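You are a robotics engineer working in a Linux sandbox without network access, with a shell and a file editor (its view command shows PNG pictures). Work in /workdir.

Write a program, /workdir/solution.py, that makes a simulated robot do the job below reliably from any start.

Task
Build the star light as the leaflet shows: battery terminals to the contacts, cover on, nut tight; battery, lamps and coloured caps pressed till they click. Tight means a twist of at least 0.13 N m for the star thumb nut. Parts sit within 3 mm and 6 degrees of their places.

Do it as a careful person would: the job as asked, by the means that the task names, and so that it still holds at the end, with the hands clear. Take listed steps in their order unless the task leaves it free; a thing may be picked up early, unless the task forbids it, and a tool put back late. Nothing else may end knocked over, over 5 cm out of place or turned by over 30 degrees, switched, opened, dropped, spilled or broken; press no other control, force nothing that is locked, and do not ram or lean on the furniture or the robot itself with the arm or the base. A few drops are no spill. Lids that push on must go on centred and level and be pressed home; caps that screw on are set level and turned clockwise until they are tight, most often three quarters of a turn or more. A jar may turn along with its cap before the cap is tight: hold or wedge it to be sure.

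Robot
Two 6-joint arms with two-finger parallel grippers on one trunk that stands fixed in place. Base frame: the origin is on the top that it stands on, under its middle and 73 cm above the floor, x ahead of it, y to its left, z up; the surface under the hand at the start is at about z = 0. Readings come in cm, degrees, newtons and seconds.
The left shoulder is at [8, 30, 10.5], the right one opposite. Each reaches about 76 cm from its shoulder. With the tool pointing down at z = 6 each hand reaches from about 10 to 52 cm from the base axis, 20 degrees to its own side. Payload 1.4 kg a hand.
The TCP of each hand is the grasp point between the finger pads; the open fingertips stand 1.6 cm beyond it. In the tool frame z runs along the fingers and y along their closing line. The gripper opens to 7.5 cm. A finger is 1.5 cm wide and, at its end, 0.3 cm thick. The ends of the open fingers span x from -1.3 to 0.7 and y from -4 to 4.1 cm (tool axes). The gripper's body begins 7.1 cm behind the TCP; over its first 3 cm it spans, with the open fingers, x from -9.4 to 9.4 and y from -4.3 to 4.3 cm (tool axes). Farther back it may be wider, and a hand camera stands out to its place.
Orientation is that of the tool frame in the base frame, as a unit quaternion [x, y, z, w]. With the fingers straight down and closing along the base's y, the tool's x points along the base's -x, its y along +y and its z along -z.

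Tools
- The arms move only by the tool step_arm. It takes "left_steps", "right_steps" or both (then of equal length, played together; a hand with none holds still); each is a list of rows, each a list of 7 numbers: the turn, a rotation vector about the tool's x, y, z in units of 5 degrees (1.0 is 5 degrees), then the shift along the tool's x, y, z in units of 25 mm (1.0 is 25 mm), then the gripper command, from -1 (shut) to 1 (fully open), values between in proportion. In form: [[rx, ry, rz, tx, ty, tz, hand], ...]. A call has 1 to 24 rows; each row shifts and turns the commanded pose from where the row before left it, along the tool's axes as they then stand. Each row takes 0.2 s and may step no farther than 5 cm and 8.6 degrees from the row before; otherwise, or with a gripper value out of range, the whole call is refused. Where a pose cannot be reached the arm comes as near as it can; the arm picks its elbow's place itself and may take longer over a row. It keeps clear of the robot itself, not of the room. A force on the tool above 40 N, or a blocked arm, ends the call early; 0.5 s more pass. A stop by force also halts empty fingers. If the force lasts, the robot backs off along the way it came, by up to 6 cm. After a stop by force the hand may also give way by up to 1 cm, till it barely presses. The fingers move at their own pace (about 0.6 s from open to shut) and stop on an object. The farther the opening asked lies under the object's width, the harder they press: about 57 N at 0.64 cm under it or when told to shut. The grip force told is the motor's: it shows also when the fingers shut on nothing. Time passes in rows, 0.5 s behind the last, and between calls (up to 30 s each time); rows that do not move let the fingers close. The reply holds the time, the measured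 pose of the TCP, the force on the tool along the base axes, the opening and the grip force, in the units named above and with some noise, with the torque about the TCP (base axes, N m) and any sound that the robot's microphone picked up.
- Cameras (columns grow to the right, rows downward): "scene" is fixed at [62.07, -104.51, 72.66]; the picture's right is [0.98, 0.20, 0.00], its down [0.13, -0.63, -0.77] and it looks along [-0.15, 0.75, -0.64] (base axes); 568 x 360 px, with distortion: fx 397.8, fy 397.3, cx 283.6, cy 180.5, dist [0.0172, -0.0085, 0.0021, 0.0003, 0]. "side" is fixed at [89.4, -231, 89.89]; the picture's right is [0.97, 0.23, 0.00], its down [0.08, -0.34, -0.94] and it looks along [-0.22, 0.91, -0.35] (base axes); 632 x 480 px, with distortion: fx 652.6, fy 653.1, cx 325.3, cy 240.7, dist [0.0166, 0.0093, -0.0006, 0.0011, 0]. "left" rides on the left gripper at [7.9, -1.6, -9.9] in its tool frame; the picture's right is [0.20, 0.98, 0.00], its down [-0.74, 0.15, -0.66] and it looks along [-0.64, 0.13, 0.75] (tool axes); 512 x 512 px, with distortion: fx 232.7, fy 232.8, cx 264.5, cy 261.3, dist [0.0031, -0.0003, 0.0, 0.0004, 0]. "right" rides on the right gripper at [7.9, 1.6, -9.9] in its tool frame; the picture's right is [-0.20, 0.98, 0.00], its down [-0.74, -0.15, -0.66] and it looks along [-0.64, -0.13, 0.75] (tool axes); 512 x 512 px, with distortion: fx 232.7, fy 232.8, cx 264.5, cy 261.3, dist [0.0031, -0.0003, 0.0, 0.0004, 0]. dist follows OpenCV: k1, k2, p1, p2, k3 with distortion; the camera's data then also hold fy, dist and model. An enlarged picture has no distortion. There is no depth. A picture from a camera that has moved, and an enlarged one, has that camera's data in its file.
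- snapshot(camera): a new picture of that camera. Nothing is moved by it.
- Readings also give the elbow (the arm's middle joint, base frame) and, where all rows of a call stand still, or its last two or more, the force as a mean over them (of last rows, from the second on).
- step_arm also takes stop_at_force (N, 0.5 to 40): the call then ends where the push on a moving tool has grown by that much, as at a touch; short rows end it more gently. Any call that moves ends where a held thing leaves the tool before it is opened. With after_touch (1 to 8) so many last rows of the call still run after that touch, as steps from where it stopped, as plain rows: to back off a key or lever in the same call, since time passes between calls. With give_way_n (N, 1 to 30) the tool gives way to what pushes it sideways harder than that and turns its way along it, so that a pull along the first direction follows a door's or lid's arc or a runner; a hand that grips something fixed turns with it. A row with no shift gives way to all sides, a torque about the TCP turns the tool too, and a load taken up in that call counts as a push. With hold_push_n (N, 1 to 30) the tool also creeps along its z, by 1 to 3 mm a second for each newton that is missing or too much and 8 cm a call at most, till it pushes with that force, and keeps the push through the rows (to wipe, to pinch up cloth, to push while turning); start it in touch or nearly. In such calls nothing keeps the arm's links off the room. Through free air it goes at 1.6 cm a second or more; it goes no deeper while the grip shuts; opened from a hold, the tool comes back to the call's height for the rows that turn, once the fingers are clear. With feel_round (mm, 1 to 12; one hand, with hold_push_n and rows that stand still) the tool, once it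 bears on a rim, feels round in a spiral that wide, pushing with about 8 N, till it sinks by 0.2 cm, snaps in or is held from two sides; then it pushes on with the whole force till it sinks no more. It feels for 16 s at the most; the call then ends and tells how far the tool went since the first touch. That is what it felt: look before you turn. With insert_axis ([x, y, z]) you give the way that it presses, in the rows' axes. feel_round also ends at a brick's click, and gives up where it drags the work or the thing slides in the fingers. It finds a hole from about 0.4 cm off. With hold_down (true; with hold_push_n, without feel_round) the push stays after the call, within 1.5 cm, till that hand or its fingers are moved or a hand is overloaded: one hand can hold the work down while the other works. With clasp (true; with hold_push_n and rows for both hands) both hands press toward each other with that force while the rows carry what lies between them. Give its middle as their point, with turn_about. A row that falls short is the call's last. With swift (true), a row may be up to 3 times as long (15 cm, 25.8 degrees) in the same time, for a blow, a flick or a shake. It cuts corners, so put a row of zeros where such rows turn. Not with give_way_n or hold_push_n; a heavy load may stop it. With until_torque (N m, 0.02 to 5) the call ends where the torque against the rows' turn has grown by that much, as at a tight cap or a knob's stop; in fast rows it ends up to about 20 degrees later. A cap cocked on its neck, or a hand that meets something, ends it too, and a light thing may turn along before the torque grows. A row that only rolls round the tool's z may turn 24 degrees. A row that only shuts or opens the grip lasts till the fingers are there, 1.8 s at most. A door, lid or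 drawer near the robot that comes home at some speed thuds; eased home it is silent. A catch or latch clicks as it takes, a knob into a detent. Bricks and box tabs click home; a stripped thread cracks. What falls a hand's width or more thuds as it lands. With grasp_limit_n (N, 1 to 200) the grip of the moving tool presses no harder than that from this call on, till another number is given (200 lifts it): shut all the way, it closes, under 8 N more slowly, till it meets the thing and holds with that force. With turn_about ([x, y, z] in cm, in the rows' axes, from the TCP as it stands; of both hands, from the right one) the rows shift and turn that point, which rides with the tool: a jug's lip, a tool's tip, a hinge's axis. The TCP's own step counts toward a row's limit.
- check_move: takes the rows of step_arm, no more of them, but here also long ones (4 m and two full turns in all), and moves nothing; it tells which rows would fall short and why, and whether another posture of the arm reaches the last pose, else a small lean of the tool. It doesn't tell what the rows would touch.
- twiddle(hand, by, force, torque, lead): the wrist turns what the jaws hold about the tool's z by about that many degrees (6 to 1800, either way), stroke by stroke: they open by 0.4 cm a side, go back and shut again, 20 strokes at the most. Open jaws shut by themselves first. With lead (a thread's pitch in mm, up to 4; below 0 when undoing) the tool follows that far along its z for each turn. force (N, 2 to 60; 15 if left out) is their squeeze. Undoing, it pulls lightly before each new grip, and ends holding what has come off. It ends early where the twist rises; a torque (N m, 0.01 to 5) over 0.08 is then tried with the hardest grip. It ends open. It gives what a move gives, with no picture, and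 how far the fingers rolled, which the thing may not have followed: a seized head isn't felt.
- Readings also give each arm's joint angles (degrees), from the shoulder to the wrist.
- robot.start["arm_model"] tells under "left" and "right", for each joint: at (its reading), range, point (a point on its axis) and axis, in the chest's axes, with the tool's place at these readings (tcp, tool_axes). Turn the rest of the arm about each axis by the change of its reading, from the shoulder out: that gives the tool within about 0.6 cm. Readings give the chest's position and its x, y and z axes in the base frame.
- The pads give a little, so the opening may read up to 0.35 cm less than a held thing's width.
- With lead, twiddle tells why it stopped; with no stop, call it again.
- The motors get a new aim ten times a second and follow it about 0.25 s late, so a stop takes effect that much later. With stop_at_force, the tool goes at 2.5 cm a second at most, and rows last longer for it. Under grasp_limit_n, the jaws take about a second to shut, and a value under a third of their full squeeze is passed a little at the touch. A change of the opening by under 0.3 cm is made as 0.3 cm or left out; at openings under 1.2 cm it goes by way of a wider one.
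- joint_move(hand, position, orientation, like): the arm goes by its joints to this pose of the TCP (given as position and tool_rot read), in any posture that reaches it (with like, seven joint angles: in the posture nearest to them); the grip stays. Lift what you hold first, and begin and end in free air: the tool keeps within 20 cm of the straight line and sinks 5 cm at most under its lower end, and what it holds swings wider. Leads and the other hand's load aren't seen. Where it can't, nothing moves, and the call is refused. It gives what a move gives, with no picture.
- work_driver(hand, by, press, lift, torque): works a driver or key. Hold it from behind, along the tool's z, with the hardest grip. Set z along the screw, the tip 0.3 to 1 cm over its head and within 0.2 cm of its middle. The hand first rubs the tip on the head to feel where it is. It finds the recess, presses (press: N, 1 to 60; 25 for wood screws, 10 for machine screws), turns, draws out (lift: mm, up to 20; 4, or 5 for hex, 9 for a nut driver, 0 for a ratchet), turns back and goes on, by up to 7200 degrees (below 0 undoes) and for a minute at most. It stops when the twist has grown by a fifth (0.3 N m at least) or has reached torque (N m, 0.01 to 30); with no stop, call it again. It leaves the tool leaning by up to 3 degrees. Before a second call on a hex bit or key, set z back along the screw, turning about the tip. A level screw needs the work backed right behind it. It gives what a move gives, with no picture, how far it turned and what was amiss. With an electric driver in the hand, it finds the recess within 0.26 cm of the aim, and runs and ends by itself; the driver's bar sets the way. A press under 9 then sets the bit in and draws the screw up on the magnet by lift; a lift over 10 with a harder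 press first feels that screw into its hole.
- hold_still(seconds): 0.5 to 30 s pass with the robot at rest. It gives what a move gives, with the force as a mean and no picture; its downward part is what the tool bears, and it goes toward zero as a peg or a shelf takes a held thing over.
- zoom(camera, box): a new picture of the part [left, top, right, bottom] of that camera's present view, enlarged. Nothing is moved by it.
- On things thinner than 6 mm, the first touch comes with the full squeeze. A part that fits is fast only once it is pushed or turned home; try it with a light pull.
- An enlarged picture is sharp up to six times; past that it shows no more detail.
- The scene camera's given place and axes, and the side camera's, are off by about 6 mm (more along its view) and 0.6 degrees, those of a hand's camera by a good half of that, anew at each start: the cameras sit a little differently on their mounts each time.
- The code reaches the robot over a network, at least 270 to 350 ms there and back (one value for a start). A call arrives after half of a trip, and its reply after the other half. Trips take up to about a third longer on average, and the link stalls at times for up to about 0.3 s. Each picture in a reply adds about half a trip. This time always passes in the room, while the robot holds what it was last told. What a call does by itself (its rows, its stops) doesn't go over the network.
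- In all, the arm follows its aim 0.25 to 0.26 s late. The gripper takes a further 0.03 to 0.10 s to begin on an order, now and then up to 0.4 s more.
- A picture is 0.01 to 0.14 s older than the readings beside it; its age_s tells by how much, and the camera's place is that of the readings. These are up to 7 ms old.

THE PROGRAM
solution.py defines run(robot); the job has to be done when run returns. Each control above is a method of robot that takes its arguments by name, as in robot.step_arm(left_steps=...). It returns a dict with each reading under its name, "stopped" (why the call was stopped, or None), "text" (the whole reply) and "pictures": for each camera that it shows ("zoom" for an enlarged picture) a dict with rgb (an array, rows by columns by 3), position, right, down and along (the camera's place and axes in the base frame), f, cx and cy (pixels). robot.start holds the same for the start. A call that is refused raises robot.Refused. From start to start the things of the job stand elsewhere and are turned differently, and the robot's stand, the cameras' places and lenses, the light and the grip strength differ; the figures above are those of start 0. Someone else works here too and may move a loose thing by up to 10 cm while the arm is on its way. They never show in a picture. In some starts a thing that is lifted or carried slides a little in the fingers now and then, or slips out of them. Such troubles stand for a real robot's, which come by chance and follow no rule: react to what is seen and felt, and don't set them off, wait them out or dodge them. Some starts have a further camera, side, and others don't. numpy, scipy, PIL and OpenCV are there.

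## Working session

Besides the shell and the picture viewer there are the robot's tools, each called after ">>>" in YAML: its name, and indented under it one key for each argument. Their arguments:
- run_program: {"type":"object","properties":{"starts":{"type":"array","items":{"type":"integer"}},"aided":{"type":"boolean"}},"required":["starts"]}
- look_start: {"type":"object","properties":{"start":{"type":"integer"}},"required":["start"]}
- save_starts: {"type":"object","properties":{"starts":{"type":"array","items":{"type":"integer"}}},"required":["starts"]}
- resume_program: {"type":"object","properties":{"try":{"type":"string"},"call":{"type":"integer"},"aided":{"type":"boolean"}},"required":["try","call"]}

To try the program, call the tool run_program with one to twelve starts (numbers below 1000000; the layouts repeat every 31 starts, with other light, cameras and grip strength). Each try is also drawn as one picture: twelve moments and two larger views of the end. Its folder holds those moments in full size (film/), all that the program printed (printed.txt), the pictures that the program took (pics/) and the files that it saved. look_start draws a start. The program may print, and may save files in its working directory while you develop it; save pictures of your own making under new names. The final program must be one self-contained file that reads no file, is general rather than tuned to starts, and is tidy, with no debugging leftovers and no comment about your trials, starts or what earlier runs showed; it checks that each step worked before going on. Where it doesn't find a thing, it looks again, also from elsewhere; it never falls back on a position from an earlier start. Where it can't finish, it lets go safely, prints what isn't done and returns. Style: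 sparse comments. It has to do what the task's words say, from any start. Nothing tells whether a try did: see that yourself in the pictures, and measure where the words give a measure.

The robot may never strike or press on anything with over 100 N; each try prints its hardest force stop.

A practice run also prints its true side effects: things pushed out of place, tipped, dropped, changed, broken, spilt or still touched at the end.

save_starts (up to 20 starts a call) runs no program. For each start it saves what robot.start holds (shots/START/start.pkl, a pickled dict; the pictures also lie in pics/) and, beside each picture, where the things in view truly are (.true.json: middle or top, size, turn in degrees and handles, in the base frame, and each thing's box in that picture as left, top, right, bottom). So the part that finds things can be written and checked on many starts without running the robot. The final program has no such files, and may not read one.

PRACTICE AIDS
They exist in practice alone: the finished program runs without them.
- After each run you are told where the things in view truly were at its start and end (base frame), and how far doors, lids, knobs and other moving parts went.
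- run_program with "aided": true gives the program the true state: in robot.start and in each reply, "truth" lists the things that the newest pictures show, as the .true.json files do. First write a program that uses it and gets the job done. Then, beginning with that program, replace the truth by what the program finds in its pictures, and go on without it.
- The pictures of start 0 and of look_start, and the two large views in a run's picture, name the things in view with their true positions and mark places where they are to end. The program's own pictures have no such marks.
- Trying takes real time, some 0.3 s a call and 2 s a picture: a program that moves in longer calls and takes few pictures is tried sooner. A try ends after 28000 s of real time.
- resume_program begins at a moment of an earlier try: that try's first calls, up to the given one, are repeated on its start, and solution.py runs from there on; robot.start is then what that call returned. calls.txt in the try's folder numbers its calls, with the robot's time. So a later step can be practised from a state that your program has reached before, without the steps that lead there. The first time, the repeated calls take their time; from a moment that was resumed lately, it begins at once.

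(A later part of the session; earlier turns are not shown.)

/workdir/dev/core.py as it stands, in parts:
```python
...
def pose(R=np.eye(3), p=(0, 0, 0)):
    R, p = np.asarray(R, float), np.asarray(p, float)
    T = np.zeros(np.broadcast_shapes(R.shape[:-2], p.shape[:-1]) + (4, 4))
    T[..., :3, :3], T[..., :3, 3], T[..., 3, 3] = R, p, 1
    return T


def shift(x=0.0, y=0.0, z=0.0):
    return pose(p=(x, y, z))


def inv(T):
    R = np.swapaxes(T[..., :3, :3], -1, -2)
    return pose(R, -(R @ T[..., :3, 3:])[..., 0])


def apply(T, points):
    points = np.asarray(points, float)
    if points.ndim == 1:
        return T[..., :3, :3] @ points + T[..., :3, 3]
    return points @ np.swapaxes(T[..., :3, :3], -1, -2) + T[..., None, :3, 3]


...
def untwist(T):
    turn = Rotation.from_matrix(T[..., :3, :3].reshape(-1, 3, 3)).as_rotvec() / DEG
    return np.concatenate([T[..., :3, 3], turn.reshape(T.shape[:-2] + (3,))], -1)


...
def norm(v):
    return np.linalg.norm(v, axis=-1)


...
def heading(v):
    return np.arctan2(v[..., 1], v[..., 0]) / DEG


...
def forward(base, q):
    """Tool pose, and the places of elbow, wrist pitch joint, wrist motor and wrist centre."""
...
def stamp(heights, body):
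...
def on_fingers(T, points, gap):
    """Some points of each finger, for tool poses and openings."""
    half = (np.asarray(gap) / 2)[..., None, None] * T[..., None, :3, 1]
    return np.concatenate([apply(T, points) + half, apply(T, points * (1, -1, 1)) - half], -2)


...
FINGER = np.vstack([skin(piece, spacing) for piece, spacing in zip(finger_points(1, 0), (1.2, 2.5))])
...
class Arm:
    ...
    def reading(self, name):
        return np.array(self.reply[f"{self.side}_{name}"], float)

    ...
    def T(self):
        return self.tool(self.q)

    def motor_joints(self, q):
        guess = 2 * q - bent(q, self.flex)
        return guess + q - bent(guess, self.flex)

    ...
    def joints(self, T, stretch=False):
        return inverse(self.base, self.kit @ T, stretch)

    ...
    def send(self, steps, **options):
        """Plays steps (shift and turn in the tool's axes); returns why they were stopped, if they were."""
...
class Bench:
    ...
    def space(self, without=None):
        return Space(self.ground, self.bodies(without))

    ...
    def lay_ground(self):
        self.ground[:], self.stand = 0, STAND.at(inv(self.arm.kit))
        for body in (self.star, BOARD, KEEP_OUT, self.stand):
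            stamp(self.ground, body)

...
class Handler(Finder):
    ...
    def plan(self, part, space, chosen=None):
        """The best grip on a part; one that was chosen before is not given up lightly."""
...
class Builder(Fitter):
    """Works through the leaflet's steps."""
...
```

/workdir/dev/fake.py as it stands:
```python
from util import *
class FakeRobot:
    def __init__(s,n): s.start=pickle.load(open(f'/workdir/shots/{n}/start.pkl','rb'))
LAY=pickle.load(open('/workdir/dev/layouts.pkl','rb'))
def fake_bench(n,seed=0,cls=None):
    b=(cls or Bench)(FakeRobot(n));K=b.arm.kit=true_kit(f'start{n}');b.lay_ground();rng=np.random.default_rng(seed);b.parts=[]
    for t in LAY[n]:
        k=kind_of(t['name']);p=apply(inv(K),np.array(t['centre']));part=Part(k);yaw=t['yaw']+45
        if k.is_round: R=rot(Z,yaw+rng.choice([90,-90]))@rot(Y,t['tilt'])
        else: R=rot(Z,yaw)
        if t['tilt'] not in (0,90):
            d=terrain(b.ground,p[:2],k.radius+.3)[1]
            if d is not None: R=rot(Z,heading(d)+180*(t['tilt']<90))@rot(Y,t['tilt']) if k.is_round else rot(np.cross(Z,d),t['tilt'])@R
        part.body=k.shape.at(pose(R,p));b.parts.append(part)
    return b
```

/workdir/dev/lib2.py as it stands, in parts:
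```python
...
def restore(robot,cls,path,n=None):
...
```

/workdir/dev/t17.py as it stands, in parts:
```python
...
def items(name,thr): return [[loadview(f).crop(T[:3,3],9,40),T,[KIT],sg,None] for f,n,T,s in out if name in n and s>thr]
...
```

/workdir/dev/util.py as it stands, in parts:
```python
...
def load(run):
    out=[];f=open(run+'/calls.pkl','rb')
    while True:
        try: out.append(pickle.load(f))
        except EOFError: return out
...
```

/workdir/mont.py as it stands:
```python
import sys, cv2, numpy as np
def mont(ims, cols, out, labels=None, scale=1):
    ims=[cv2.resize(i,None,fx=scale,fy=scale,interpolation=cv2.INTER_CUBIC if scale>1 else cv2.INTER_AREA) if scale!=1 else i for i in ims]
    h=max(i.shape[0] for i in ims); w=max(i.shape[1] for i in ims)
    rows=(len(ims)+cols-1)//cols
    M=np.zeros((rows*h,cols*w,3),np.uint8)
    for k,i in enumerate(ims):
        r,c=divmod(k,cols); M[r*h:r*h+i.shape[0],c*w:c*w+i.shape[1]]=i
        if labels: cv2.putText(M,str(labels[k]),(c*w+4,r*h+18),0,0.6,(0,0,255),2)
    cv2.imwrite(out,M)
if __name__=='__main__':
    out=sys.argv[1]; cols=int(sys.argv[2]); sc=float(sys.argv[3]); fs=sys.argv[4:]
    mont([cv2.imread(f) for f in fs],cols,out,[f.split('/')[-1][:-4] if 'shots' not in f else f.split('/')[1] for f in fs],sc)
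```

```bash
cd /workdir; cat dev/t69.py; cat dev/exp.py; cat dev/wrap_full.py; cat dev/wrap_hard.py; ls runs | grep -E "start(20|51|82|113|144|175|206)$"
```

```text
from fake import *
import time
for n in sorted(LAY)[int(sys.argv[1])::2]:
    b=fake_bench(n,cls=Builder);a=b.arm;out=[];t=time.time()
    a.reply=dict(a.reply,right_position=[35,-18,15],right_tool_rot=[0,1,0,0])
    for p in list(b.parts):
        if p.kind in (BATTERY,COVER,NUT): b.parts.remove(p);b.parts.append(p)
    for p in list(b.parts):
        if len(sys.argv)>2 and p.kind is not LAMP: continue
        g=b.plan(p,b.space(p));c=g.cost;base=apply(a.kit,p.body.p);r=norm((base-a.base)[:2])
        if c>14:
            s=f"{n} {p.kind.name[:6]} c{c:.0f} r{r:.0f} kit{p.body.p.round(1)} ax{heading(p.body.T[:3,2]):.0f}"
            if np.isfinite(c):
                tip=apply(g.T,TIPS);s+=f" w{g.width:.2f} o{g.opening-g.width:.2f} beyond {(tip-p.body.p)@g.T[:3,2]:.2f} tilt {angle_between(g.T[:3,2],-Z):.0f} ytilt {np.arcsin(g.T[2,1])/DEG:.0f} lee {a.leeway(a.joints(g.T)):.0f}"
            print(s,flush=True)
from lib2 import *
from core import *
import lib2
def show(b,tag,T,pt=np.array([0,0,1.])):
    a=b.arm;log(tag,'miss',a.miss(T,pt),'rot',untwist(inv(T)@a.T)[3:],'F',a.reading('ft_force'),'w',a.width)
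def text(b): log('   TEXT',b.arm.reply['text'].replace('\n',' | ')[:900]);log('   KEYS',list(b.arm.reply))
def snap(b,tag,p,span=10):
    import cv2,util
    v=b.arm.zoom(np.array(p,float),span);cv2.imwrite(f'd{lib2.REC.n-1:04d}_{tag}.jpg',util.u8(v));return v
def side(b,tag,p,cam='scene',half=30):
    import cv2
    v=View(b.robot.start['pictures'][cam]|{'rgb':np.zeros((360,568,3),np.uint8)});x,y=v.project(apply(b.arm.kit,np.array(p,float)))
    r=b.robot.zoom(camera=cam,box=[int(x-half*1.5),int(y-half),int(x+half*1.5),int(y+half)]);cv2.imwrite(f'd{lib2.REC.n-1:04d}_{tag}.jpg',r['pictures']['zoom']['rgb'][:,:,::-1])
def fetch(b,part,goals):
    for _ in range(4):
        if b.pick(part,goals): return
        b.set_down(goals)
def begin(robot,cls):
    robot=Rec(robot);b=robot.bench=cls(robot)
    b.park_other_arm();b.calibrate();b.survey(lambda: not b.missing());checkpoint(b,'surveyed');return b
def tx(b): 
    r=b.arm.reply;log('   R',{k.replace('right_',''):v for k,v in r.items() if not k.startswith('left') and k not in('truth','text','pictures','chest position','chest axes','right_elbow','right_tool_rot','clock','right_ft_force','right_position')})
def truth(b,*names):
    r=b.robot.snapshot(camera='right');t=r.get('truth')
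    if isinstance(t,dict): t=sum((v for v in t.values() if isinstance(v,list)),[])
    log('   TRUTH',[(x['name'][-9:],x['centre'],x['yaw'],x['tilt']) for x in t if any(n in x['name'] for n in names) and abs(x['centre'][0]-42.5)<13 and abs(x['centre'][1]+18)<13])
def far(b,*names):
    r=b.robot.snapshot(camera='right');t=r.get('truth')
    if isinstance(t,dict): t=sum((v for v in t.values() if isinstance(v,list)),[])
    log('   TRUTH',[(x['name'][:6],x['centre'],x['yaw'],x['tilt']) for x in t or [] if any(n in x['name'] for n in names)])
def near(b,name,p):
    """true thing of that name nearest the kit point p, in the true kit frame"""
    r=b.robot.snapshot(camera='right');t=r.get('truth')
    if isinstance(t,dict): t=sum((v for v in t.values() if isinstance(v,list)),[])
    K=inv(pose(rot(Z,-45),(42.54,-18.26,0)));c=[x for x in t or [] if name in x['name']]
    if not c: return None
    x=min(c,key=lambda x:norm(apply(K,np.array(x['centre']))-p))
    return apply(K,np.array(x['centre'])),x['yaw']+45,x['tilt'],{k:v for k,v in x.items() if k not in('name','centre','yaw','tilt','box','size')}
import sys; sys.path.insert(0,'/workdir/dev')
from exp import *
import core
def run(robot):
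    core.run(Rec(robot))
import sys; sys.path.insert(0,'/workdir/dev')
from exp import *
def run(robot):
    b=begin(robot,Builder);l=[p for p in b.parts if p.kind is LAMP]
    c=[b.plan(p,b.space(p)).cost if p.body else 99 for p in l];print('costs',np.round(c,1),[p.kind.name for p in b.missing()])
    for k in np.argsort(c)[::-1]:
        p=l[k]
        if c[k]<13: break
        n=0;t=b.robot.clock
        for _ in range(12):
            try:
                b.current=p;b.advance([p])
                if b.held is p: b.set_down()
                if p.times_laid: break
            except Trouble as e: log('TROUBLE',e);print('  trouble',e);n+=1;p.failures+=1;b.recover()
            if n>4: break
        print('lamp',round(c[k],1),'laid',p.times_laid,'troubles',n,'time',round(b.robot.clock-t))
006_start20
007_start20
008_start20
010_start20
011_start20
036_start20
037_start20
038_start20
039_start51
040_start51
040_start82
041_start51
042_start51
043_start113
```

```bash
cd /workdir; python3 - <<'E'
import json,glob,numpy as np,os
res={}
for d in sorted(glob.glob('shots/*'),key=lambda s:int(s.split('/')[1])):
    n=int(d.split('/')[1]);things=[]
    for f in glob.glob(d+'/pics/*.true.json'):
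        t=json.load(open(f))
        if isinstance(t,dict): t=sum((v for v in t.values() if isinstance(v,list)),[])
        things+=[x for x in t if isinstance(x,dict) and 'centre' in x]
    near={(x['name'][:10],tuple(np.round(x['centre'],1)),x.get('yaw')) for x in things if np.hypot(*x['centre'][:2])<13}
    if near: print(n,n%31,near)
E
grep -h -o "confirm lamp.*\[ *-3[5-9]\.[0-9]* *-1[0-9]\.[0-9]* *[0-9.]* *\] .*" runs/0{36,37,38,39,40,41,42,43}_start{20,51,82,113}/log.txt 2>/dev/null | cut -c1-150 | head -20; cat dev/fake.py
```

```text
0 0 {('block batt', (np.float64(11.7), np.float64(-1.4), np.float64(1.8)), 172.0)}
3 3 {('push-in la', (np.float64(12.5), np.float64(-0.8), np.float64(1.7)), -85.0)}
7 7 {('push-in la', (np.float64(7.4), np.float64(0.8), np.float64(0.8)), -49.0)}
8 8 {('star thumb', (np.float64(12.4), np.float64(-2.2), np.float64(1.6)), -77.0)}
14 14 {('push-in la', (np.float64(10.4), np.float64(-2.7), np.float64(1.7)), -64.0)}
17 17 {('push-in la', (np.float64(8.1), np.float64(-5.6), np.float64(1.7)), -104.0)}
19 19 {('star thumb', (np.float64(10.2), np.float64(-0.5), np.float64(1.1)), 45.0)}
20 20 {('push-in la', (np.float64(6.4), np.float64(0.1), np.float64(0.8)), 156.0)}
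23 23 {('push-in la', (np.float64(10.9), np.float64(-5.0), np.float64(1.7)), -27.0)}
24 24 {('star thumb', (np.float64(10.5), np.float64(-6.9), np.float64(1.6)), 130.0)}
28 28 {('push-in la', (np.float64(7.9), np.float64(-6.4), np.float64(1.7)), 50.0)}
29 29 {('push-in la', (np.float64(7.9), np.float64(-3.6), np.float64(1.0)), 180.0)}
31 0 {('block batt', (np.float64(11.7), np.float64(-1.4), np.float64(1.8)), 172.0)}
62 0 {('block batt', (np.float64(11.7), np.float64(-1.4), np.float64(1.8)), 172.0)}
113 20 {('push-in la', (np.float64(6.4), np.float64(0.1), np.float64(0.8)), 156.0)}
144 20 {('push-in la', (np.float64(6.4), np.float64(0.1), np.float64(0.8)), 156.0)}
175 20 {('push-in la', (np.float64(6.4), np.float64(0.1), np.float64(0.8)), 156.0)}
206 20 {('push-in la', (np.float64(6.4), np.float64(0.1), np.float64(0.8)), 156.0)}
237 20 {('push-in la', (np.float64(6.4), np.float64(0.1), np.float64(0.8)), 156.0)}
1000 8 {('star thumb', (np.float64(12.4), np.float64(-2.2), np.float64(1.6)), -77.0)}
confirm lamp 0.28 0.35 [ 0.13 -0.12  0.13  1.38 -0.83  0.03] [-38.29 -12.12   0.77] [-0.96  0.26  0.09]
confirm lamp 0.36 0.41 [ 0.07  0.29 -0.04 -1.94  1.26  0.08] [-38.59 -12.23   0.73] [-0.96  0.26  0.1 ]
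confirm lamp 0.36 0.37 [-0.01  0.01  0.01 -0.08  0.03 -0.03] [-38.62 -12.23   0.75] [-0.96  0.26  0.09]
from util import *
class FakeRobot:
    def __init__(s,n): s.start=pickle.load(open(f'/workdir/shots/{n}/start.pkl','rb'))
LAY=pickle.load(open('/workdir/dev/layouts.pkl','rb'))
def fake_bench(n,seed=0,cls=None):
    b=(cls or Bench)(FakeRobot(n));K=b.arm.kit=true_kit(f'start{n}');b.lay_ground();rng=np.random.default_rng(seed);b.parts=[]
    for t in LAY[n]:
        k=kind_of(t['name']);p=apply(inv(K),np.array(t['centre']));part=Part(k);yaw=t['yaw']+45
        if k.is_round: R=rot(Z,yaw+rng.choice([90,-90]))@rot(Y,t['tilt'])
        else: R=rot(Z,yaw)
        if t['tilt'] not in (0,90):
            d=terrain(b.ground,p[:2],k.radius+.3)[1]
            if d is not None: R=rot(Z,heading(d)+180*(t['tilt']<90))@rot(Y,t['tilt']) if k.is_round else rot(np.cross(Z,d),t['tilt'])@R
        part.body=k.shape.at(pose(R,p));b.parts.append(part)
    return b
```

```bash
cd /workdir; for r in 038_start20 039_start51 040_start51 040_start82 041_start51 042_start51; do echo == $r; grep -A14 -E "confirm lamp.*\[ *-38\.[0-9]* *-1[0-9]" runs/$r/log.txt | grep -v "lower\|CHECKP" | grep -A7 "plan lamp" | cut -c1-190 | head -24; done
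```

```text
== 038_start20
== 039_start51
[630 1161s] plan lamp 27.6 open 4.39 width 2.79 False tool z [-0.34 -0.41 -0.85] y [-0.77  0.64  0.  ] [0.25 0.16 0.13 0.   0.   0.  ]
[634 1176s]   at grip [ 0.02 -0.02  0.02] [ 0.3   0.22 -0.26] [-1.4  0.3  1.9]
[635 1178s]   deep [-0.03 -0.06 -0.62] [3.9 0.  8.3]
[637 1182s]   deep [-0.04 -0.12 -0.58] [ 2.6 -2.   3.7]
[638 1183s]   closed 1.98 2.79 33.1 [-0.09 -0.17 -0.55]
[639 1185s] set down lamp 6.7 [-22.   -10.     1.68] [-1.  0.  0.] [ 0.53 -0.08 -0.85] [-0.98  0.17  0.  ]
[645 1199s] CHOOSE lamp [5.18]
[649 1205s] confirm lamp 0.31 0.69 [ 0.02 -0.32 -0.57 18.39 -0.2  -0.08] [-21.77  -9.39   1.67] [-1. -0.  0.]
== 040_start51
== 040_start82
== 041_start51
== 042_start51
grep: runs/040_start82/log.txt: No such file or directory
```

```bash
cd /workdir; cat src/a_geometry.py | sed -n 60,145p; cat dev/lib2.py
```

```text
    return np.concatenate([T[..., :3, 3], turn.reshape(T.shape[:-2] + (3,))], -1)


def unit(v):
    v = np.asarray(v, float)
    return v / np.maximum(np.linalg.norm(v, axis=-1, keepdims=True), 1e-9)


def norm(v):
    return np.linalg.norm(v, axis=-1)


def angle_between(a, b):
    return np.arccos(np.clip((unit(a) * unit(b)).sum(-1), -1, 1)) / DEG


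def heading(v):
    return np.arctan2(v[..., 1], v[..., 0]) / DEG


def swing(a, b):
    """The shortest rotation that takes direction a to direction b."""
    return rot(unit(np.cross(a, b)), angle_between(a, b))


def blend(A, B, t):
    turn = untwist(inv(A) @ B)[3:]
    t = np.asarray(t, float)
    return pose(A[:3, :3] @ rot(turn, t), A[:3, 3] + t[..., None] * (B[:3, 3] - A[:3, 3]))


def grid(*axes):
    return np.array(list(itertools.product(*axes)), float).T


# -------------------------------------------------------------- kinematics

UPPER, FORE, BEND, WRIST = 26.4, 25.224, 13.76, 7.4
TOOL = np.array([4.4, 0, 16.63])
LOW = np.array([-140, -85, 31, -86, 18, -115.0])
HIGH = np.array([165, 112, 170, 86, 162, 115.0])


def forward(base, q):
    """Tool pose, and the places of elbow, wrist pitch joint, wrist motor and wrist centre."""
    q = np.moveaxis(np.asarray(q, float), -1, 0)
    A = rot(Z, q[0])
    elbow = base + 2 * A[..., 0] + UPPER * (A @ rot(Y, q[1]))[..., 2]
    pitch = elbow + FORE * (A @ rot(Y, q[1] + q[2] - BEND))[..., 2]
    B = A @ rot(Y, q[1] + q[2] + q[3])
    centre = pitch + WRIST * B[..., 2]
    R = B @ rot(X, q[4] - 90) @ rot(Z, q[5])
    return pose(R, centre + R @ TOOL), np.stack([elbow, pitch, centre - 5.5 * B[..., 0], centre], -2)


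def inverse(base, T, stretch=False):
    """Joint angles of a tool pose; out of reach they are NaN, or with `stretch` the nearest."""
    R = T[..., :3, :3]
    w = T[..., :3, 3] - R @ TOOL - base
    yaw = heading(w)
    M = rot(Z, -yaw) @ R
    pitch = np.arctan2(M[..., 0, 2], M[..., 2, 2]) / DEG % 360
    M = rot(Y, -pitch) @ M
    side = np.arctan2(-M[..., 1, 2], M[..., 2, 2]) / DEG
    roll = heading((rot(X, -side) @ M)[..., 0])
    r = np.hypot(w[..., 0], w[..., 1]) - 2 - WRIST * np.sin(pitch * DEG)
    h = w[..., 2] - WRIST * np.cos(pitch * DEG)
    c = (r * r + h * h - UPPER ** 2 - FORE ** 2) / (2 * UPPER * FORE)
    bend = np.arccos(np.clip(c, -1, 1) if stretch else np.where(np.abs(c) <= 1, c, np.nan))
    shoulder = (np.arctan2(r, h) - np.arctan2(FORE * np.sin(bend), UPPER + FORE * np.cos(bend))) / DEG
    elbow = bend / DEG + BEND
    return np.stack([yaw, shoulder, elbow, pitch - shoulder - elbow, side + 90, roll], -1)


def leeway(q):
    return np.nan_to_num(np.minimum(q - LOW, HIGH - q).min(-1), nan=-99.0)


def bent(q, flex):
    """True joint angles from the motors': an offset each, and a sag with the hand's lever about the joint."""
    upper, fore, pitch, side = (a * DEG for a in (q[..., 1], q[..., 1] + q[..., 2] - BEND, q[..., 1:4].sum(-1),
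                                                  q[..., 4] - 90))
    hand = (WRIST + 4 * np.cos(side)) * np.sin(pitch)
    elbow = FORE * np.sin(fore) + hand
    levers = 0 * hand, UPPER * np.sin(upper) + elbow - 35, elbow - 28, hand, 4 * np.sin(side) * np.cos(pitch), 0 * hand
    return q + flex[0] + flex[1] * np.stack(levers, -1)
import sys,pickle,time,os
sys.path[:0]=['/workdir/dev']
import numpy as np
np.set_printoptions(suppress=True,linewidth=250,precision=2)
_log=None;REC=None
def log(*a):
    global _log
    if REC is None:
        if os.environ.get('V'): print(*a)
        return
    if _log is None: _log=open('log.txt','w')
    print(f'[{REC.n-1} {REC.clock:.0f}s]',*a,file=_log,flush=True)
def dump(v,name,bodies,others,**kw):
    if REC is None: return
    import cv2,util
    im=util.draw(v,bodies,others,1,step=6);cv2.imwrite(f'd{REC.n-1:04d}_{name}.jpg',im)
    pickle.dump(dict(kw,png=cv2.imencode('.png',util.u8(v))[1],T=v.T,f=v.f,centre=v.centre,tool=v.hand[0].T,gap=REC.gap,gain=REC.bench.arm.gain,bodies=[b.T for b in bodies],parts=[(p.kind.name,p.body and p.body.T) for p in REC.bench.parts]),open(f'd{REC.n-1:04d}_{name}.pkl','wb'))
class Rec:
    """wraps robot, records all replies (pictures lie in pics/)"""
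    def __init__(s,robot):
        global REC
        REC=s;s.robot=robot;s.start=robot.start;s.Refused=robot.Refused;s.n=0;s.f=open('calls.pkl','wb');s.clock=0;s.gap=7.5;s.save('start',{},robot.start)
    def save(s,name,kw,r):
        d={k:v for k,v in r.items() if k!='pictures'};d['pictures']={k:{a:b for a,b in v.items() if a!='rgb'} for k,v in r.get('pictures',{}).items()}
        pickle.dump((s.n,name,kw,d),s.f);s.f.flush();s.n+=1;s.last=r;s.clock=r.get('clock',s.clock);s.gap=r.get('right_grip_width',s.gap)
        if r.get('stopped'): log('   STOP',name,r['stopped'])
        for k,v in r.items():
            if 'sound' in k or 'hear' in k or 'micro' in k: log('   SOUND',k,v)
    def __getattr__(s,name):
        def call(**kw):
            r=getattr(s.robot,name)(**kw);s.save(name,kw,r);return r
        return call
def checkpoint(b,tag=''):
    if REC is None: return
    a,c=b.arm,b.calibration
    st=dict(n=REC.n,start=REC.start,arm={k:v for k,v in vars(a).items() if k not in('robot',)},cal={k:v for k,v in vars(c).items() if k!='arm'},
        parts=[{k:(v.T if k=='body' and v else v) for k,v in vars(p).items() if k!='kind'} for p in b.parts],held=b.held and b.parts.index(b.held),perches=b.perches,lookouts=None,star=b.star.T)
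    st['start']={**REC.start,'pictures':{k:{**v,'rgb':np.zeros(v['rgb'].shape[:2]+(0,),np.uint8)} for k,v in REC.start['pictures'].items()}}
    pickle.dump(st,open(f'cp{REC.n-1}.pkl','wb'));log('CHECKPOINT',tag)
def restore(robot,cls,path,n=None):
    import core
    st=pickle.load(open(path,'rb'));r=Rec(robot);r.start=st['start'];r.n=st['n'] if n is None else n+1;b=r.bench=cls(r);vars(b.arm).update(st['arm'])
    if 'right_position' in robot.start: b.arm.reply=robot.start
    b.calibration=core.Calibration.__new__(core.Calibration);vars(b.calibration).update(st['cal'],arm=b.arm)
    for p,d in zip(b.parts,st['parts']):
        vars(p).update(d);p.body=None if d['body'] is None else p.kind.shape.at(d['body'])
        if p.place is not None: p.place=min(p.kind.places,key=lambda x:np.abs(x-p.place).sum())
    b.held=None if st['held'] is None else b.parts[st['held']];b.perches=st['perches'];b.lookouts=st['lookouts'];b.star=core.STAR.at(st.get('star',np.eye(4)));b.lay_ground()
    return b
```

```bash
cd /workdir/dev; cat > t78.py <<'E'
from util import *
import pickle
f=open('../runs/046_start237/calls.pkl','rb');C={}
try:
    while 1: n,name,kw,d=pickle.load(f);C[n]=(name,kw,d)
except EOFError: pass
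st=pickle.load(open('../runs/046_start237/cp639.pkl','rb'))
print(st['arm']['flex'],st['arm']['kit'])
for n in range(640,647):
    name,kw,d=C[n];T=pose(Rotation.from_quat(d['right_tool_rot']).as_matrix(),d['right_position'])
    fing=on_fingers(T,FINGER,d['right_grip_width'])
    disc=np.stack([norm(fing[...,:2])-4.5,np.abs(fing[...,2]-2.8)-0.8],-1);k=norm(np.maximum(disc,0)).argmin()
    print(n,name,len(kw.get('right_steps',[])),d['right_position'],d['right_joint angles'],d['right_grip_width'],'tool z',T[:3,2],'x',T[:3,0],'disc',norm(np.maximum(disc,0)).min().round(2),fing[k],d.get('stopped'))
print(np.array(C[644][1]['right_steps']));print(C[644][2]['text'])
E
python3 t78.py; grep -l check_move *.py | head; 
```

```text
(array([0.14, 0.7 , 0.13, 2.33, 2.4 , 1.01]), array([ 0.  ,  0.02,  0.01,  0.03,  0.05, -0.  ])) [[  0.7    0.71   0.01  41.44]
 [ -0.71   0.7    0.   -18.9 ]
 [ -0.01  -0.01   1.    -0.18]
 [  0.     0.     0.     1.  ]]
640 step_arm 10 [6.44, 0.68, 8.75] [67.2, 21.2, 0.0, 99.9, 72.6, 60.0, 55.5] 5.92 tool z [-0.54  0.   -0.84] x [-0.83 -0.14  0.54] disc 3.96 [ 6.38 -2.17  6.87] None
641 hold_still 0 [6.35, 0.7, 8.78] [67.3, 21.2, 0.0, 100.0, 72.6, 59.9, 55.9] 5.92 tool z [-0.54  0.   -0.84] x [-0.83 -0.13  0.54] disc 3.94 [ 6.27 -2.15  6.91] NoneTraceback (most recent call last):
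  File "/workdir/dev/t78.py", line 10, in <module>
    name,kw,d=C[n];T=pose(Rotation.from_quat(d['right_tool_rot']).as_matrix(),d['right_position'])
                                             ~^^^^^^^^^^^^^^^^^^
KeyError: 'right_tool_rot'
```

```bash
cd /workdir/dev; sed -i 's/^for n in range(640,647):/for n in (640,641,644,645,646):/' t78.py; python3 t78.py; grep -n check_move *.py | head -5; ls ../runs | head -30 | tr '\n' ' '
```

```text
(array([0.14, 0.7 , 0.13, 2.33, 2.4 , 1.01]), array([ 0.  ,  0.02,  0.01,  0.03,  0.05, -0.  ])) [[  0.7    0.71   0.01  41.44]
 [ -0.71   0.7    0.   -18.9 ]
 [ -0.01  -0.01   1.    -0.18]
 [  0.     0.     0.     1.  ]]
640 step_arm 10 [6.44, 0.68, 8.75] [67.2, 21.2, 0.0, 99.9, 72.6, 60.0, 55.5] 5.92 tool z [-0.54  0.   -0.84] x [-0.83 -0.14  0.54] disc 3.96 [ 6.38 -2.17  6.87] None
641 hold_still 0 [6.35, 0.7, 8.78] [67.3, 21.2, 0.0, 100.0, 72.6, 59.9, 55.9] 5.92 tool z [-0.54  0.   -0.84] x [-0.83 -0.13  0.54] disc 3.94 [ 6.27 -2.15  6.91] None
644 step_arm 4 [6.17, 0.64, 6.35] [67.3, 23.6, 0.0, 103.1, 68.2, 59.3, 56.3] 4.41 tool z [-0.56 -0.01 -0.83] x [-0.83 -0.12  0.55] disc 1.77 [ 5.13 -1.61  5.14] stopped in row 4 (right hand): the arm was blocked (arm near the robot's body); the commanded pose is now the measured one
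645 step_arm 4 [6.16, 0.62, 6.38] [67.3, 23.6, 0.0, 103.1, 68.3, 59.3, 56.3] 4.41 tool z [-0.56 -0.01 -0.83] x [-0.83 -0.12  0.55] disc 1.8 [ 5.13 -1.64  5.17] None
646 step_arm 4 [6.36, 0.83, 10.82] [67.2, 21.0, 0.0, 96.1, 77.8, 59.3, 56.2] 4.41 tool z [-0.56 -0.   -0.83] x [-0.83 -0.12  0.55] disc 5.73 [ 6.15 -1.3   9.05] None
[[-0.02  0.03  0.03 -0.15 -0.    0.23  0.18]
 [-0.03  0.06  0.06 -0.3  -0.01  0.45  0.18]
 [-0.03  0.06  0.06 -0.3  -0.01  0.45  0.18]
 [-0.02  0.03  0.03 -0.15 -0.    0.22  0.18]]
clock: 1155.2
left_position: [31.27, 51.61, 23.71]
left_tool_rot: [-0.331, 0.908, 0.087, 0.242]
left_ft_force: [0.1, 0.2, 0.6]
left_torque: [-0.04, -0.01, 0.0]
left_grip_width: 7.51
left_grasp_force: 0.0
left_joint angles: [-40.6, -0.3, 0.0, 81.1, 69.3, 89.7, -0.4]
left_elbow: [7.38, 31.2, 36.9]
right_position: [6.17, 0.64, 6.35]
right_tool_rot: [-0.057, 0.955, 0.014, -0.29]
right_ft_force: [0.9, 0.0, -2.5]
right_torque: [0.03, -0.04, 0.0]
right_grip_width: 4.41
right_grasp_force: 0.1
right_joint angles: [67.3, 23.6, 0.0, 103.1, 68.2, 59.3, 56.3]
right_elbow: [10.8, -18.39, 34.7]
right joints allow a turn about the tool's z of: [50.0, -50.0]
chest position: [0.0, 0.01, 10.49]
chest axes: [[1.0, 0.0, 0.0], [0.0, 1.0, 0.0], [0.0, 0.0, 1.0]]
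stops so far: 1
stopped in row 4 (right hand): the arm was blocked (arm near the robot's body); the commanded pose is now the measured one
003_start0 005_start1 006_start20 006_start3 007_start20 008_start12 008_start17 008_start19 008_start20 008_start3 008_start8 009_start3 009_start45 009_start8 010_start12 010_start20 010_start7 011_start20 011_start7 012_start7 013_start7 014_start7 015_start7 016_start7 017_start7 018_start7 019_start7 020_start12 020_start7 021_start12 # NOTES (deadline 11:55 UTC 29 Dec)
```

```bash
cd /workdir; cat > solution.py <<'E'
import sys; sys.path.insert(0,'/workdir/dev')
from exp import *
def rows(A,poses,gap):
    P=np.array([A]+list(poses));s=untwist(inv(P[:-1])@P[1:])
    return [[*map(float,np.r_[x[3:]/5,x[:3]/2.5]),float(2*gap/7.5-1)] for x in s]
def run(robot):
    b=restore(robot,Builder,'/workdir/runs/046_start237/cp639.pkl',641);a=b.arm
    T=a.told
    r=b.robot.check_move(right_steps=rows(T,[shift(z=-0.35*k)@T for k in range(1,24)],4.4))
    print({k:v for k,v in r.items() if k not in('pictures',)})
E
```

```text
(no output)
```

>>> resume_program:
  try: "046_start237"
  call: 641

```text
start 237: the program ran to its end; ended at 1146 s after 1 calls; force stops 0; side effects: none; picture: runs/048_start237/film.png
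truly, at the start (base frame, cm): star battery cover middle [21.1, -2.7, 2.1], turned -69.0 degrees; block battery middle [21.3, 9.9, 1.5], turned -57.0 degrees; star thumb nut middle [19.9, -12.8, 1.6], turned -132.0 degrees; push-in lamp middle [14.4, -10.2, 1.7], turned -61.0 degrees; red lamp cap middle [64.4, -28.8, 2.8], turned 166.0 degrees; push-in lamp middle [26.6, 10.4, 1.7], turned -55.0 degrees; green lamp cap middle [75.0, -45.9, 1.9], turned 48.0 degrees; push-in lamp middle [29.9, -4.4, 1.7], turned 28.0 degrees; yellow lamp cap middle [72.9, -32.6, 2.8], turned -81.0 degrees; push-in lamp middle [6.4, 0.1, 0.8], turned 156.0 degrees; blue lamp cap middle [56.5, -43.3, 2.8], turned -61.0 degrees; push-in lamp middle [17.6, -7.4, 1.7], turned -22.0 degrees; pink lamp cap middle [48.5, -42.3, 2.8], turned 161.0 degrees; kraft party bag middle [43.9, 21.3, 6.4]; star light case middle [43.6, -17.2, 3.3], turned -45.0 degrees; star light kit board middle [43.3, -17.5, 1.1], turned -45.0 degrees
truly, at the end (base frame, cm): star battery cover middle [42.6, -18.4, 3.6], turned -45.0 degrees; block battery middle [41.9, -17.6, 3.4], turned -45.0 degrees; star thumb nut middle [44.6, -20.2, 5.5], turned -130.0 degrees; push-in lamp middle [50.4, -22.2, 4.2], turned -80.0 degrees; red lamp cap middle [64.5, -28.8, 2.8], turned 166.0 degrees; push-in lamp middle [33.9, -19.6, 4.2], turned -77.0 degrees; green lamp cap middle [75.0, -45.9, 1.9], turned 48.0 degrees; push-in lamp middle [48.8, -12.0, 4.2], turned -70.0 degrees; yellow lamp cap middle [72.9, -32.6, 2.8], turned -81.0 degrees; push-in lamp middle [6.4, 0.1, 0.8], turned 156.0 degrees; blue lamp cap middle [56.5, -43.3, 2.8], turned -60.0 degrees; push-in lamp middle [38.6, -10.4, 4.2], turned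 161.0 degrees; pink lamp cap middle [48.5, -42.3, 2.8], turned 161.0 degrees; kraft party bag middle [41.9, 22.8, 5.9]; fruit chew bar middle [-20.8, 18.5, 1.0], turned 45.0 degrees; basket middle [0.4, 56.0, 8.3], turned 45.0 degrees
{'stopped': None, 'text': 'every row is in reach', 'every row is in reach': ''}
```

```bash
cd /workdir; cat > solution.py <<'E'
import sys; sys.path.insert(0,'/workdir/dev')
from exp import *
def rows(A,poses,gap):
    P=np.array([A]+list(poses));s=untwist(inv(P[:-1])@P[1:])
    return [[*map(float,np.r_[x[3:]/5,x[:3]/2.5]),float(2*gap/7.5-1)] for x in s]
def run(robot):
    b=restore(robot,Builder,'/workdir/runs/046_start237/cp639.pkl',641);a=b.arm
    T=a.told
    for dx in (0.3,0.6,1,2):
        r=b.robot.check_move(right_steps=rows(T,[shift(-dx,0,-0.35*k)@T for k in range(1,24)],4.4))
        print(dx,r['text'][:600])
    for k in range(1,16):
        a.opening=4.4
        s=a.send([untwist(inv(a.told)@shift(z=-0.5*k)@T)]+[np.zeros(6)]*2)
        print(k,a.reading('position'),s)
        if s: break
E
grep -l "near the robot's body" runs/*/log.txt runs/*/printed.txt 2>/dev/null; grep -n -B2 -A25 "near the robot" dev/t*.py | head -80
```

```text
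runs/046_start237/log.txt
```

>>> resume_program:
  try: "046_start237"
  call: 641

```text
start 237: the program ran to its end; ended at 1168 s after 19 calls; force stops 0; side effects: none; picture: runs/049_start237/film.png
truly, at the start (base frame, cm): star battery cover middle [21.1, -2.7, 2.1], turned -69.0 degrees; block battery middle [21.3, 9.9, 1.5], turned -57.0 degrees; star thumb nut middle [19.9, -12.8, 1.6], turned -132.0 degrees; push-in lamp middle [14.4, -10.2, 1.7], turned -61.0 degrees; red lamp cap middle [64.4, -28.8, 2.8], turned 166.0 degrees; push-in lamp middle [26.6, 10.4, 1.7], turned -55.0 degrees; green lamp cap middle [75.0, -45.9, 1.9], turned 48.0 degrees; push-in lamp middle [29.9, -4.4, 1.7], turned 28.0 degrees; yellow lamp cap middle [72.9, -32.6, 2.8], turned -81.0 degrees; push-in lamp middle [6.4, 0.1, 0.8], turned 156.0 degrees; blue lamp cap middle [56.5, -43.3, 2.8], turned -61.0 degrees; push-in lamp middle [17.6, -7.4, 1.7], turned -22.0 degrees; pink lamp cap middle [48.5, -42.3, 2.8], turned 161.0 degrees; kraft party bag middle [43.9, 21.3, 6.4]; star light case middle [43.6, -17.2, 3.3], turned -45.0 degrees; star light kit board middle [43.3, -17.5, 1.1], turned -45.0 degrees
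truly, at the end (base frame, cm): star battery cover middle [42.6, -18.4, 3.6], turned -45.0 degrees; star thumb nut middle [44.6, -20.2, 5.5], turned -130.0 degrees; push-in lamp middle [50.4, -22.2, 4.2], turned -80.0 degrees; red lamp cap middle [64.5, -28.8, 2.8], turned 166.0 degrees; push-in lamp middle [33.9, -19.6, 4.2], turned -77.0 degrees; green lamp cap middle [75.0, -45.9, 1.9], turned 48.0 degrees; push-in lamp middle [48.8, -12.0, 4.2], turned -70.0 degrees; yellow lamp cap middle [72.9, -32.6, 2.8], turned -81.0 degrees; push-in lamp middle [6.4, 0.1, 0.8], turned 156.0 degrees; blue lamp cap middle [56.5, -43.3, 2.8], turned -60.0 degrees; push-in lamp middle [38.6, -10.4, 4.2], turned 161.0 degrees; pink lamp cap middle [48.5, -42.3, 2.8], turned 161.0 degrees; favour box middle [10.5, 58.1, 3.3], turned 50.0 degrees; favour box middle [4.3, 51.6, 3.3], turned 43.0 degrees; fruit chew bar middle [-20.8, 18.5, 1.0], turned 45.0 degrees; kraft party bag middle [41.9, 22.8, 5.9]
0.3 every row is in reach
0.6 right hand would fall short: row 9, 10, 11, 12, 13, 14, 15, 16, 17, 18, 19, 20, 22, 23 (row 9: the arm would meet the robot's body; short by 0.4 cm and 0.0 degrees; another posture of the arm reaches the last pose)
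1 right hand would fall short: row 8, 9, 10, 11, 12, 13, 14, 15, 16, 17, 18, 19, 20, 22, 23 (row 8: the arm would meet the robot's body; short by 0.3 cm and 0.0 degrees; another posture of the arm reaches the last pose)
2 right hand would fall short: row 7, 8, 9, 10, 11, 12, 13, 14, 15, 16, 17, 18, 19, 20, 22, 23 (row 7: the arm would meet the robot's body; short by 0.3 cm and 0.0 degrees; another posture of the arm reaches the last pose)
1 [6.24 0.49 8.34] None
2 [6.39 0.65 7.69] None
3 [6.57 0.63 7.31] None
4 [6.37 0.69 6.78] None
5 [6.35 0.76 6.27] None
6 [6.32 0.7  6.16] None
7 [6.32 0.66 5.22] None
8 [6.41 0.7  4.84] None
9 [6.29 0.74 4.33] None
10 [6.4  0.66 3.79] None
11 [6.36 0.73 3.23] None
12 [6.32 0.77 2.78] None
13 [6.44 0.65 2.34] None
14 [6.31 0.69 2.26] None
15 [6.28 0.52 2.  ] None
```

```bash
cd /workdir/dev; cat > t79.py <<'E'
from fake import *
import lib2,time
def load(run,cp):
    st=pickle.load(open(f'/workdir/runs/{run}/cp{cp}.pkl','rb'))
    class R: start=st['start']
    b=Builder(R);vars(b.arm).update(st['arm'])
    for p,d in zip(b.parts,st['parts']):
        vars(p).update(d);p.body=None if d['body'] is None else p.kind.shape.at(d['body'])
        if p.place is not None: p.place=min(p.kind.places,key=lambda x:np.abs(x-p.place).sum())
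    b.perches=st['perches'];b.star=STAR.at(st.get('star',np.eye(4)));b.lay_ground();return b
if __name__=='__main__':
  for cp in (639,652,657):
    b=load('046_start237',cp);a=b.arm
    p=[p for p in b.parts if p.kind is LAMP and not p.fitted][0];P=p.body.T.copy();p.bad_grips=[]
    print(cp,apply(a.kit,p.body.p),a.kit[:3,:3]@P[:3,2])
    for dx in (-0.4,0,0.4,0.8,1.2):
      out=[]
      for dy in (-0.5,0,0.5):
        p.body=LAMP.shape.at(inv(a.kit)@shift(dx,dy)@a.kit@P);g=b.plan(p,b.space(p));out.append(g.cost)
      print(dx,np.round(out,1))
E
python3 t79.py
```

```text
639 [ 5.78 -0.23  1.06] [0.45 0.89 0.06]
-0.4 [inf inf inf]
0 [inf 26. 26.]
0.4 [24.5 24.5 24.2]
0.8 [19.6 19.6 19.8]
1.2 [18.4 18.3 16.8]
652 [ 5.58 -0.14  0.98] [ 0.43  0.9  -0.03]
-0.4 [inf inf inf]
0 [inf inf inf]
0.4 [25.5 26.3 26.7]
0.8 [19.9 21.7 21.3]
1.2 [18.  18.6 19.2]
657 [ 5.71 -0.14  0.92] [0.43 0.9  0.01]
-0.4 [inf inf inf]
0 [inf inf 31.]
0.4 [24.8 25.7 25.7]
0.8 [19.8 19.3 20.6]
1.2 [19.1 18.  18. ]
```

```bash
cd /workdir/dev; cat > t80.py <<'E'
from t79 import *
import glob,core
for cp in (652,):
    b=load('046_start237',cp);a=b.arm
    p=[p for p in b.parts if p.kind is LAMP and not p.fitted][0];p.bad_grips=[]
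    print('as is',b.plan(p,b.space(p)).cost)
    a.admits=lambda q,gap:np.ones(len(q),bool);g=b.plan(p,b.space(p));print('no admits',g.cost,g.width,a.kit[:3,:3]@g.T[:3,2]);del a.admits
    keep=b.ground.copy();b.ground[:]=0
    for x in (b.star,BOARD,KEEP_OUT): stamp(b.ground,x)
    g=b.plan(p,b.space(p));print('no stand',g.cost)
rows=[]
for f in sorted(glob.glob('../runs/04[346]_*/cp*.pkl')):
    run=f.split('/')[2]
    if any(r[0]==run for r in rows): continue
    st=pickle.load(open(f,'rb'));n=int(run.split('start')[1])%31
    K=st['arm']['kit'];t=np.array([42.54,-18.26])-{13:3.5,27:3.5,28:3.5,17:7}.get(n,0)
    rows.append((run,np.r_[K[:2,3]-t,K[2,3],heading(K[:3,0])+45,apply(K,np.array([-38.5,-12.3,0.8]))-apply(pose(rot(Z,-45),(*t,0)),np.array([-38.5,-12.3,0.8])),st['arm']['flex'][0]]))
A=np.array([r[1] for r in rows]);print(len(A));print(A.mean(0));print(A.std(0));print(A[:12])
E
python3 t80.py
```

```text
as is inf
no admits 22.758622592204553 3.0000609489531884 [-0.42  0.13 -0.9 ]
no stand inf
35
[-0.35 -0.15  0.08 -0.06 -0.32 -0.12  0.53 -0.01  0.54 -0.27  0.64  0.44  0.35]
[0.81 0.35 0.23 0.29 0.8  0.21 0.23 0.15 0.28 0.42 1.87 1.31 2.24]
[[-0.25 -0.    0.06  0.19 -0.3  -0.12  0.57  0.15  0.63 -0.34  0.18  0.72  1.6 ]
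 [-1.32 -0.39  0.23 -0.04 -1.29 -0.37  0.8  -0.22  0.74 -0.42  3.08  0.02 -2.57]
 [ 0.66 -0.56  0.16 -0.38  0.8  -0.33  0.69  0.14  0.47 -0.64 -1.36  1.63 -1.02]
 [ 0.29 -0.75  0.12 -0.42  0.44 -0.49  0.54  0.27  0.88 -1.05  0.01  2.77 -1.64]
 [-1.6  -0.18  0.25 -0.17 -1.53 -0.07  0.69  0.05  0.1   0.72  2.85  0.29 -1.02]
 [-1.23 -0.08  0.05  0.08 -1.25 -0.13  0.5  -0.09  0.74 -0.1   2.69  0.41  2.23]
 [-0.37 -0.26  0.13 -0.25 -0.27 -0.11  0.63  0.09  0.52 -0.45  0.86  1.3   1.47]
 [-1.25 -0.51 -0.05 -0.14 -1.19 -0.41  0.38  0.31  0.87 -0.23  2.73  2.26  0.59]
 [-0.62  0.25  0.15  0.26 -0.69  0.08  0.72 -0.09  0.8  -0.84  1.63 -1.01  0.48]
 [ 1.07 -0.32 -0.25  0.    1.07 -0.32  0.04  0.23  0.49 -0.1  -2.85  0.6  -3.75]
 [-0.16  0.24  0.26  0.39 -0.27 -0.01  0.8  -0.27  0.6  -0.81  0.52 -1.98 -2.07]
 [ 0.92  0.21  0.43  0.24  0.84  0.05  0.69  0.02 -0.15 -0.54 -2.13 -0.57  2.75]]
```

```bash
cd /workdir/dev; cat > t81.py <<'E'
from t79 import *
import glob,core
def calibs():
    seen={}
    for f in sorted(glob.glob('../runs/04[0-6]_*/cp*.pkl')):
        run=f.split('/')[2];n=int(run.split('start')[1])
        if n in seen or n%31 in (13,27,28,17): continue
        seen[n]=pickle.load(open(f,'rb'))['arm']
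    return seen
if __name__=='__main__':
  b=load('046_start237',639);a=b.arm
  p=[p for p in b.parts if p.kind is LAMP and not p.fitted][0];p.bad_grips=[]
  p.body=p.kind.shape.at(pose(p.body.T[:3,:3],(-38.45,-12.25,0.8)))
  T0=b.plan(p,b.space(p)).T
  if T0 is None or 1: T0=pose(rot(Z,45)@Rotation.from_quat([-0.057,0.955,0.014,-0.29]).as_matrix(),p.body.p)@pose(p=-TIPS)
  out=[]
  for n,c in calibs().items():
    a.kit,a.flex=c['kit'],c['flex'];b.lay_ground();g=b.plan(p,b.space(p))
    told=apply(forward(a.base,a.motor_joints(a.joints(T0)))[0],TIPS)
    out.append((told[0],n,apply(a.kit,p.body.p)[0],told[2],g.cost,g.width))
  for o in sorted(out): print(np.round(o,2))
E
python3 t81.py
```

```text
[  5.53 133.     5.21   1.58    inf   1.57]
[  5.56 113.     5.5    1.62    inf   1.57]
[  5.58 102.     5.4    1.42    inf   1.57]
[  5.61 233.     5.39   1.41    inf   1.57]
[  5.62 107.     5.16   1.42  35.67   2.71]
[  5.62 223.     5.55   1.57    inf   1.57]
[  5.66 138.     5.33   1.5   31.6    2.71]
[  5.68 109.     5.44   1.3   28.72   2.81]
[  5.72 231.     5.36   1.37  31.63   2.71]
[  5.73 130.     5.71   1.31  26.35   2.91]
[  5.74 237.     5.77   1.52    inf   1.57]
[  5.93 247.     5.56   1.31  25.62   2.91]
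[  5.97 127.     6.35   1.49  25.51   2.91]
[  6.19 115.     6.     1.22  19.58   3.  ]
[  6.21 111.     6.42   1.69  21.38   2.97]
[  6.25 232.     6.02   0.98  19.6    3.  ]
[  6.27 100.     6.39   1.67  19.56   3.  ]
[  6.32 224.     6.52   1.63  19.56   3.  ]
[  6.43 128.     6.26   1.33  18.47   3.  ]
[  6.48 105.     7.13   2.06  19.39   3.  ]
[  6.5  125.     6.65   1.54  18.36   3.  ]
[  6.5  136.     7.11   1.92  19.4    3.  ]
[  6.51 119.     6.42   1.2   17.7    2.97]
[  6.54 219.     6.59   1.41  16.8    2.97]
[  6.54 126.     6.56   1.37  17.69   2.97]
[  6.62 124.     7.21   1.61  16.     2.97]
[  6.85 103.     7.49   2.11  14.4    2.97]
[  6.87 228.     7.15   1.64  14.62   2.97]
[  6.92 134.     7.62   1.89  14.4    2.97]
[  7.01 135.     7.17   1.55  14.26   1.57]
[  7.1  241.     7.68   1.77  14.38   2.97]
[  7.27 117.     7.76   1.62  14.38   2.97]
```

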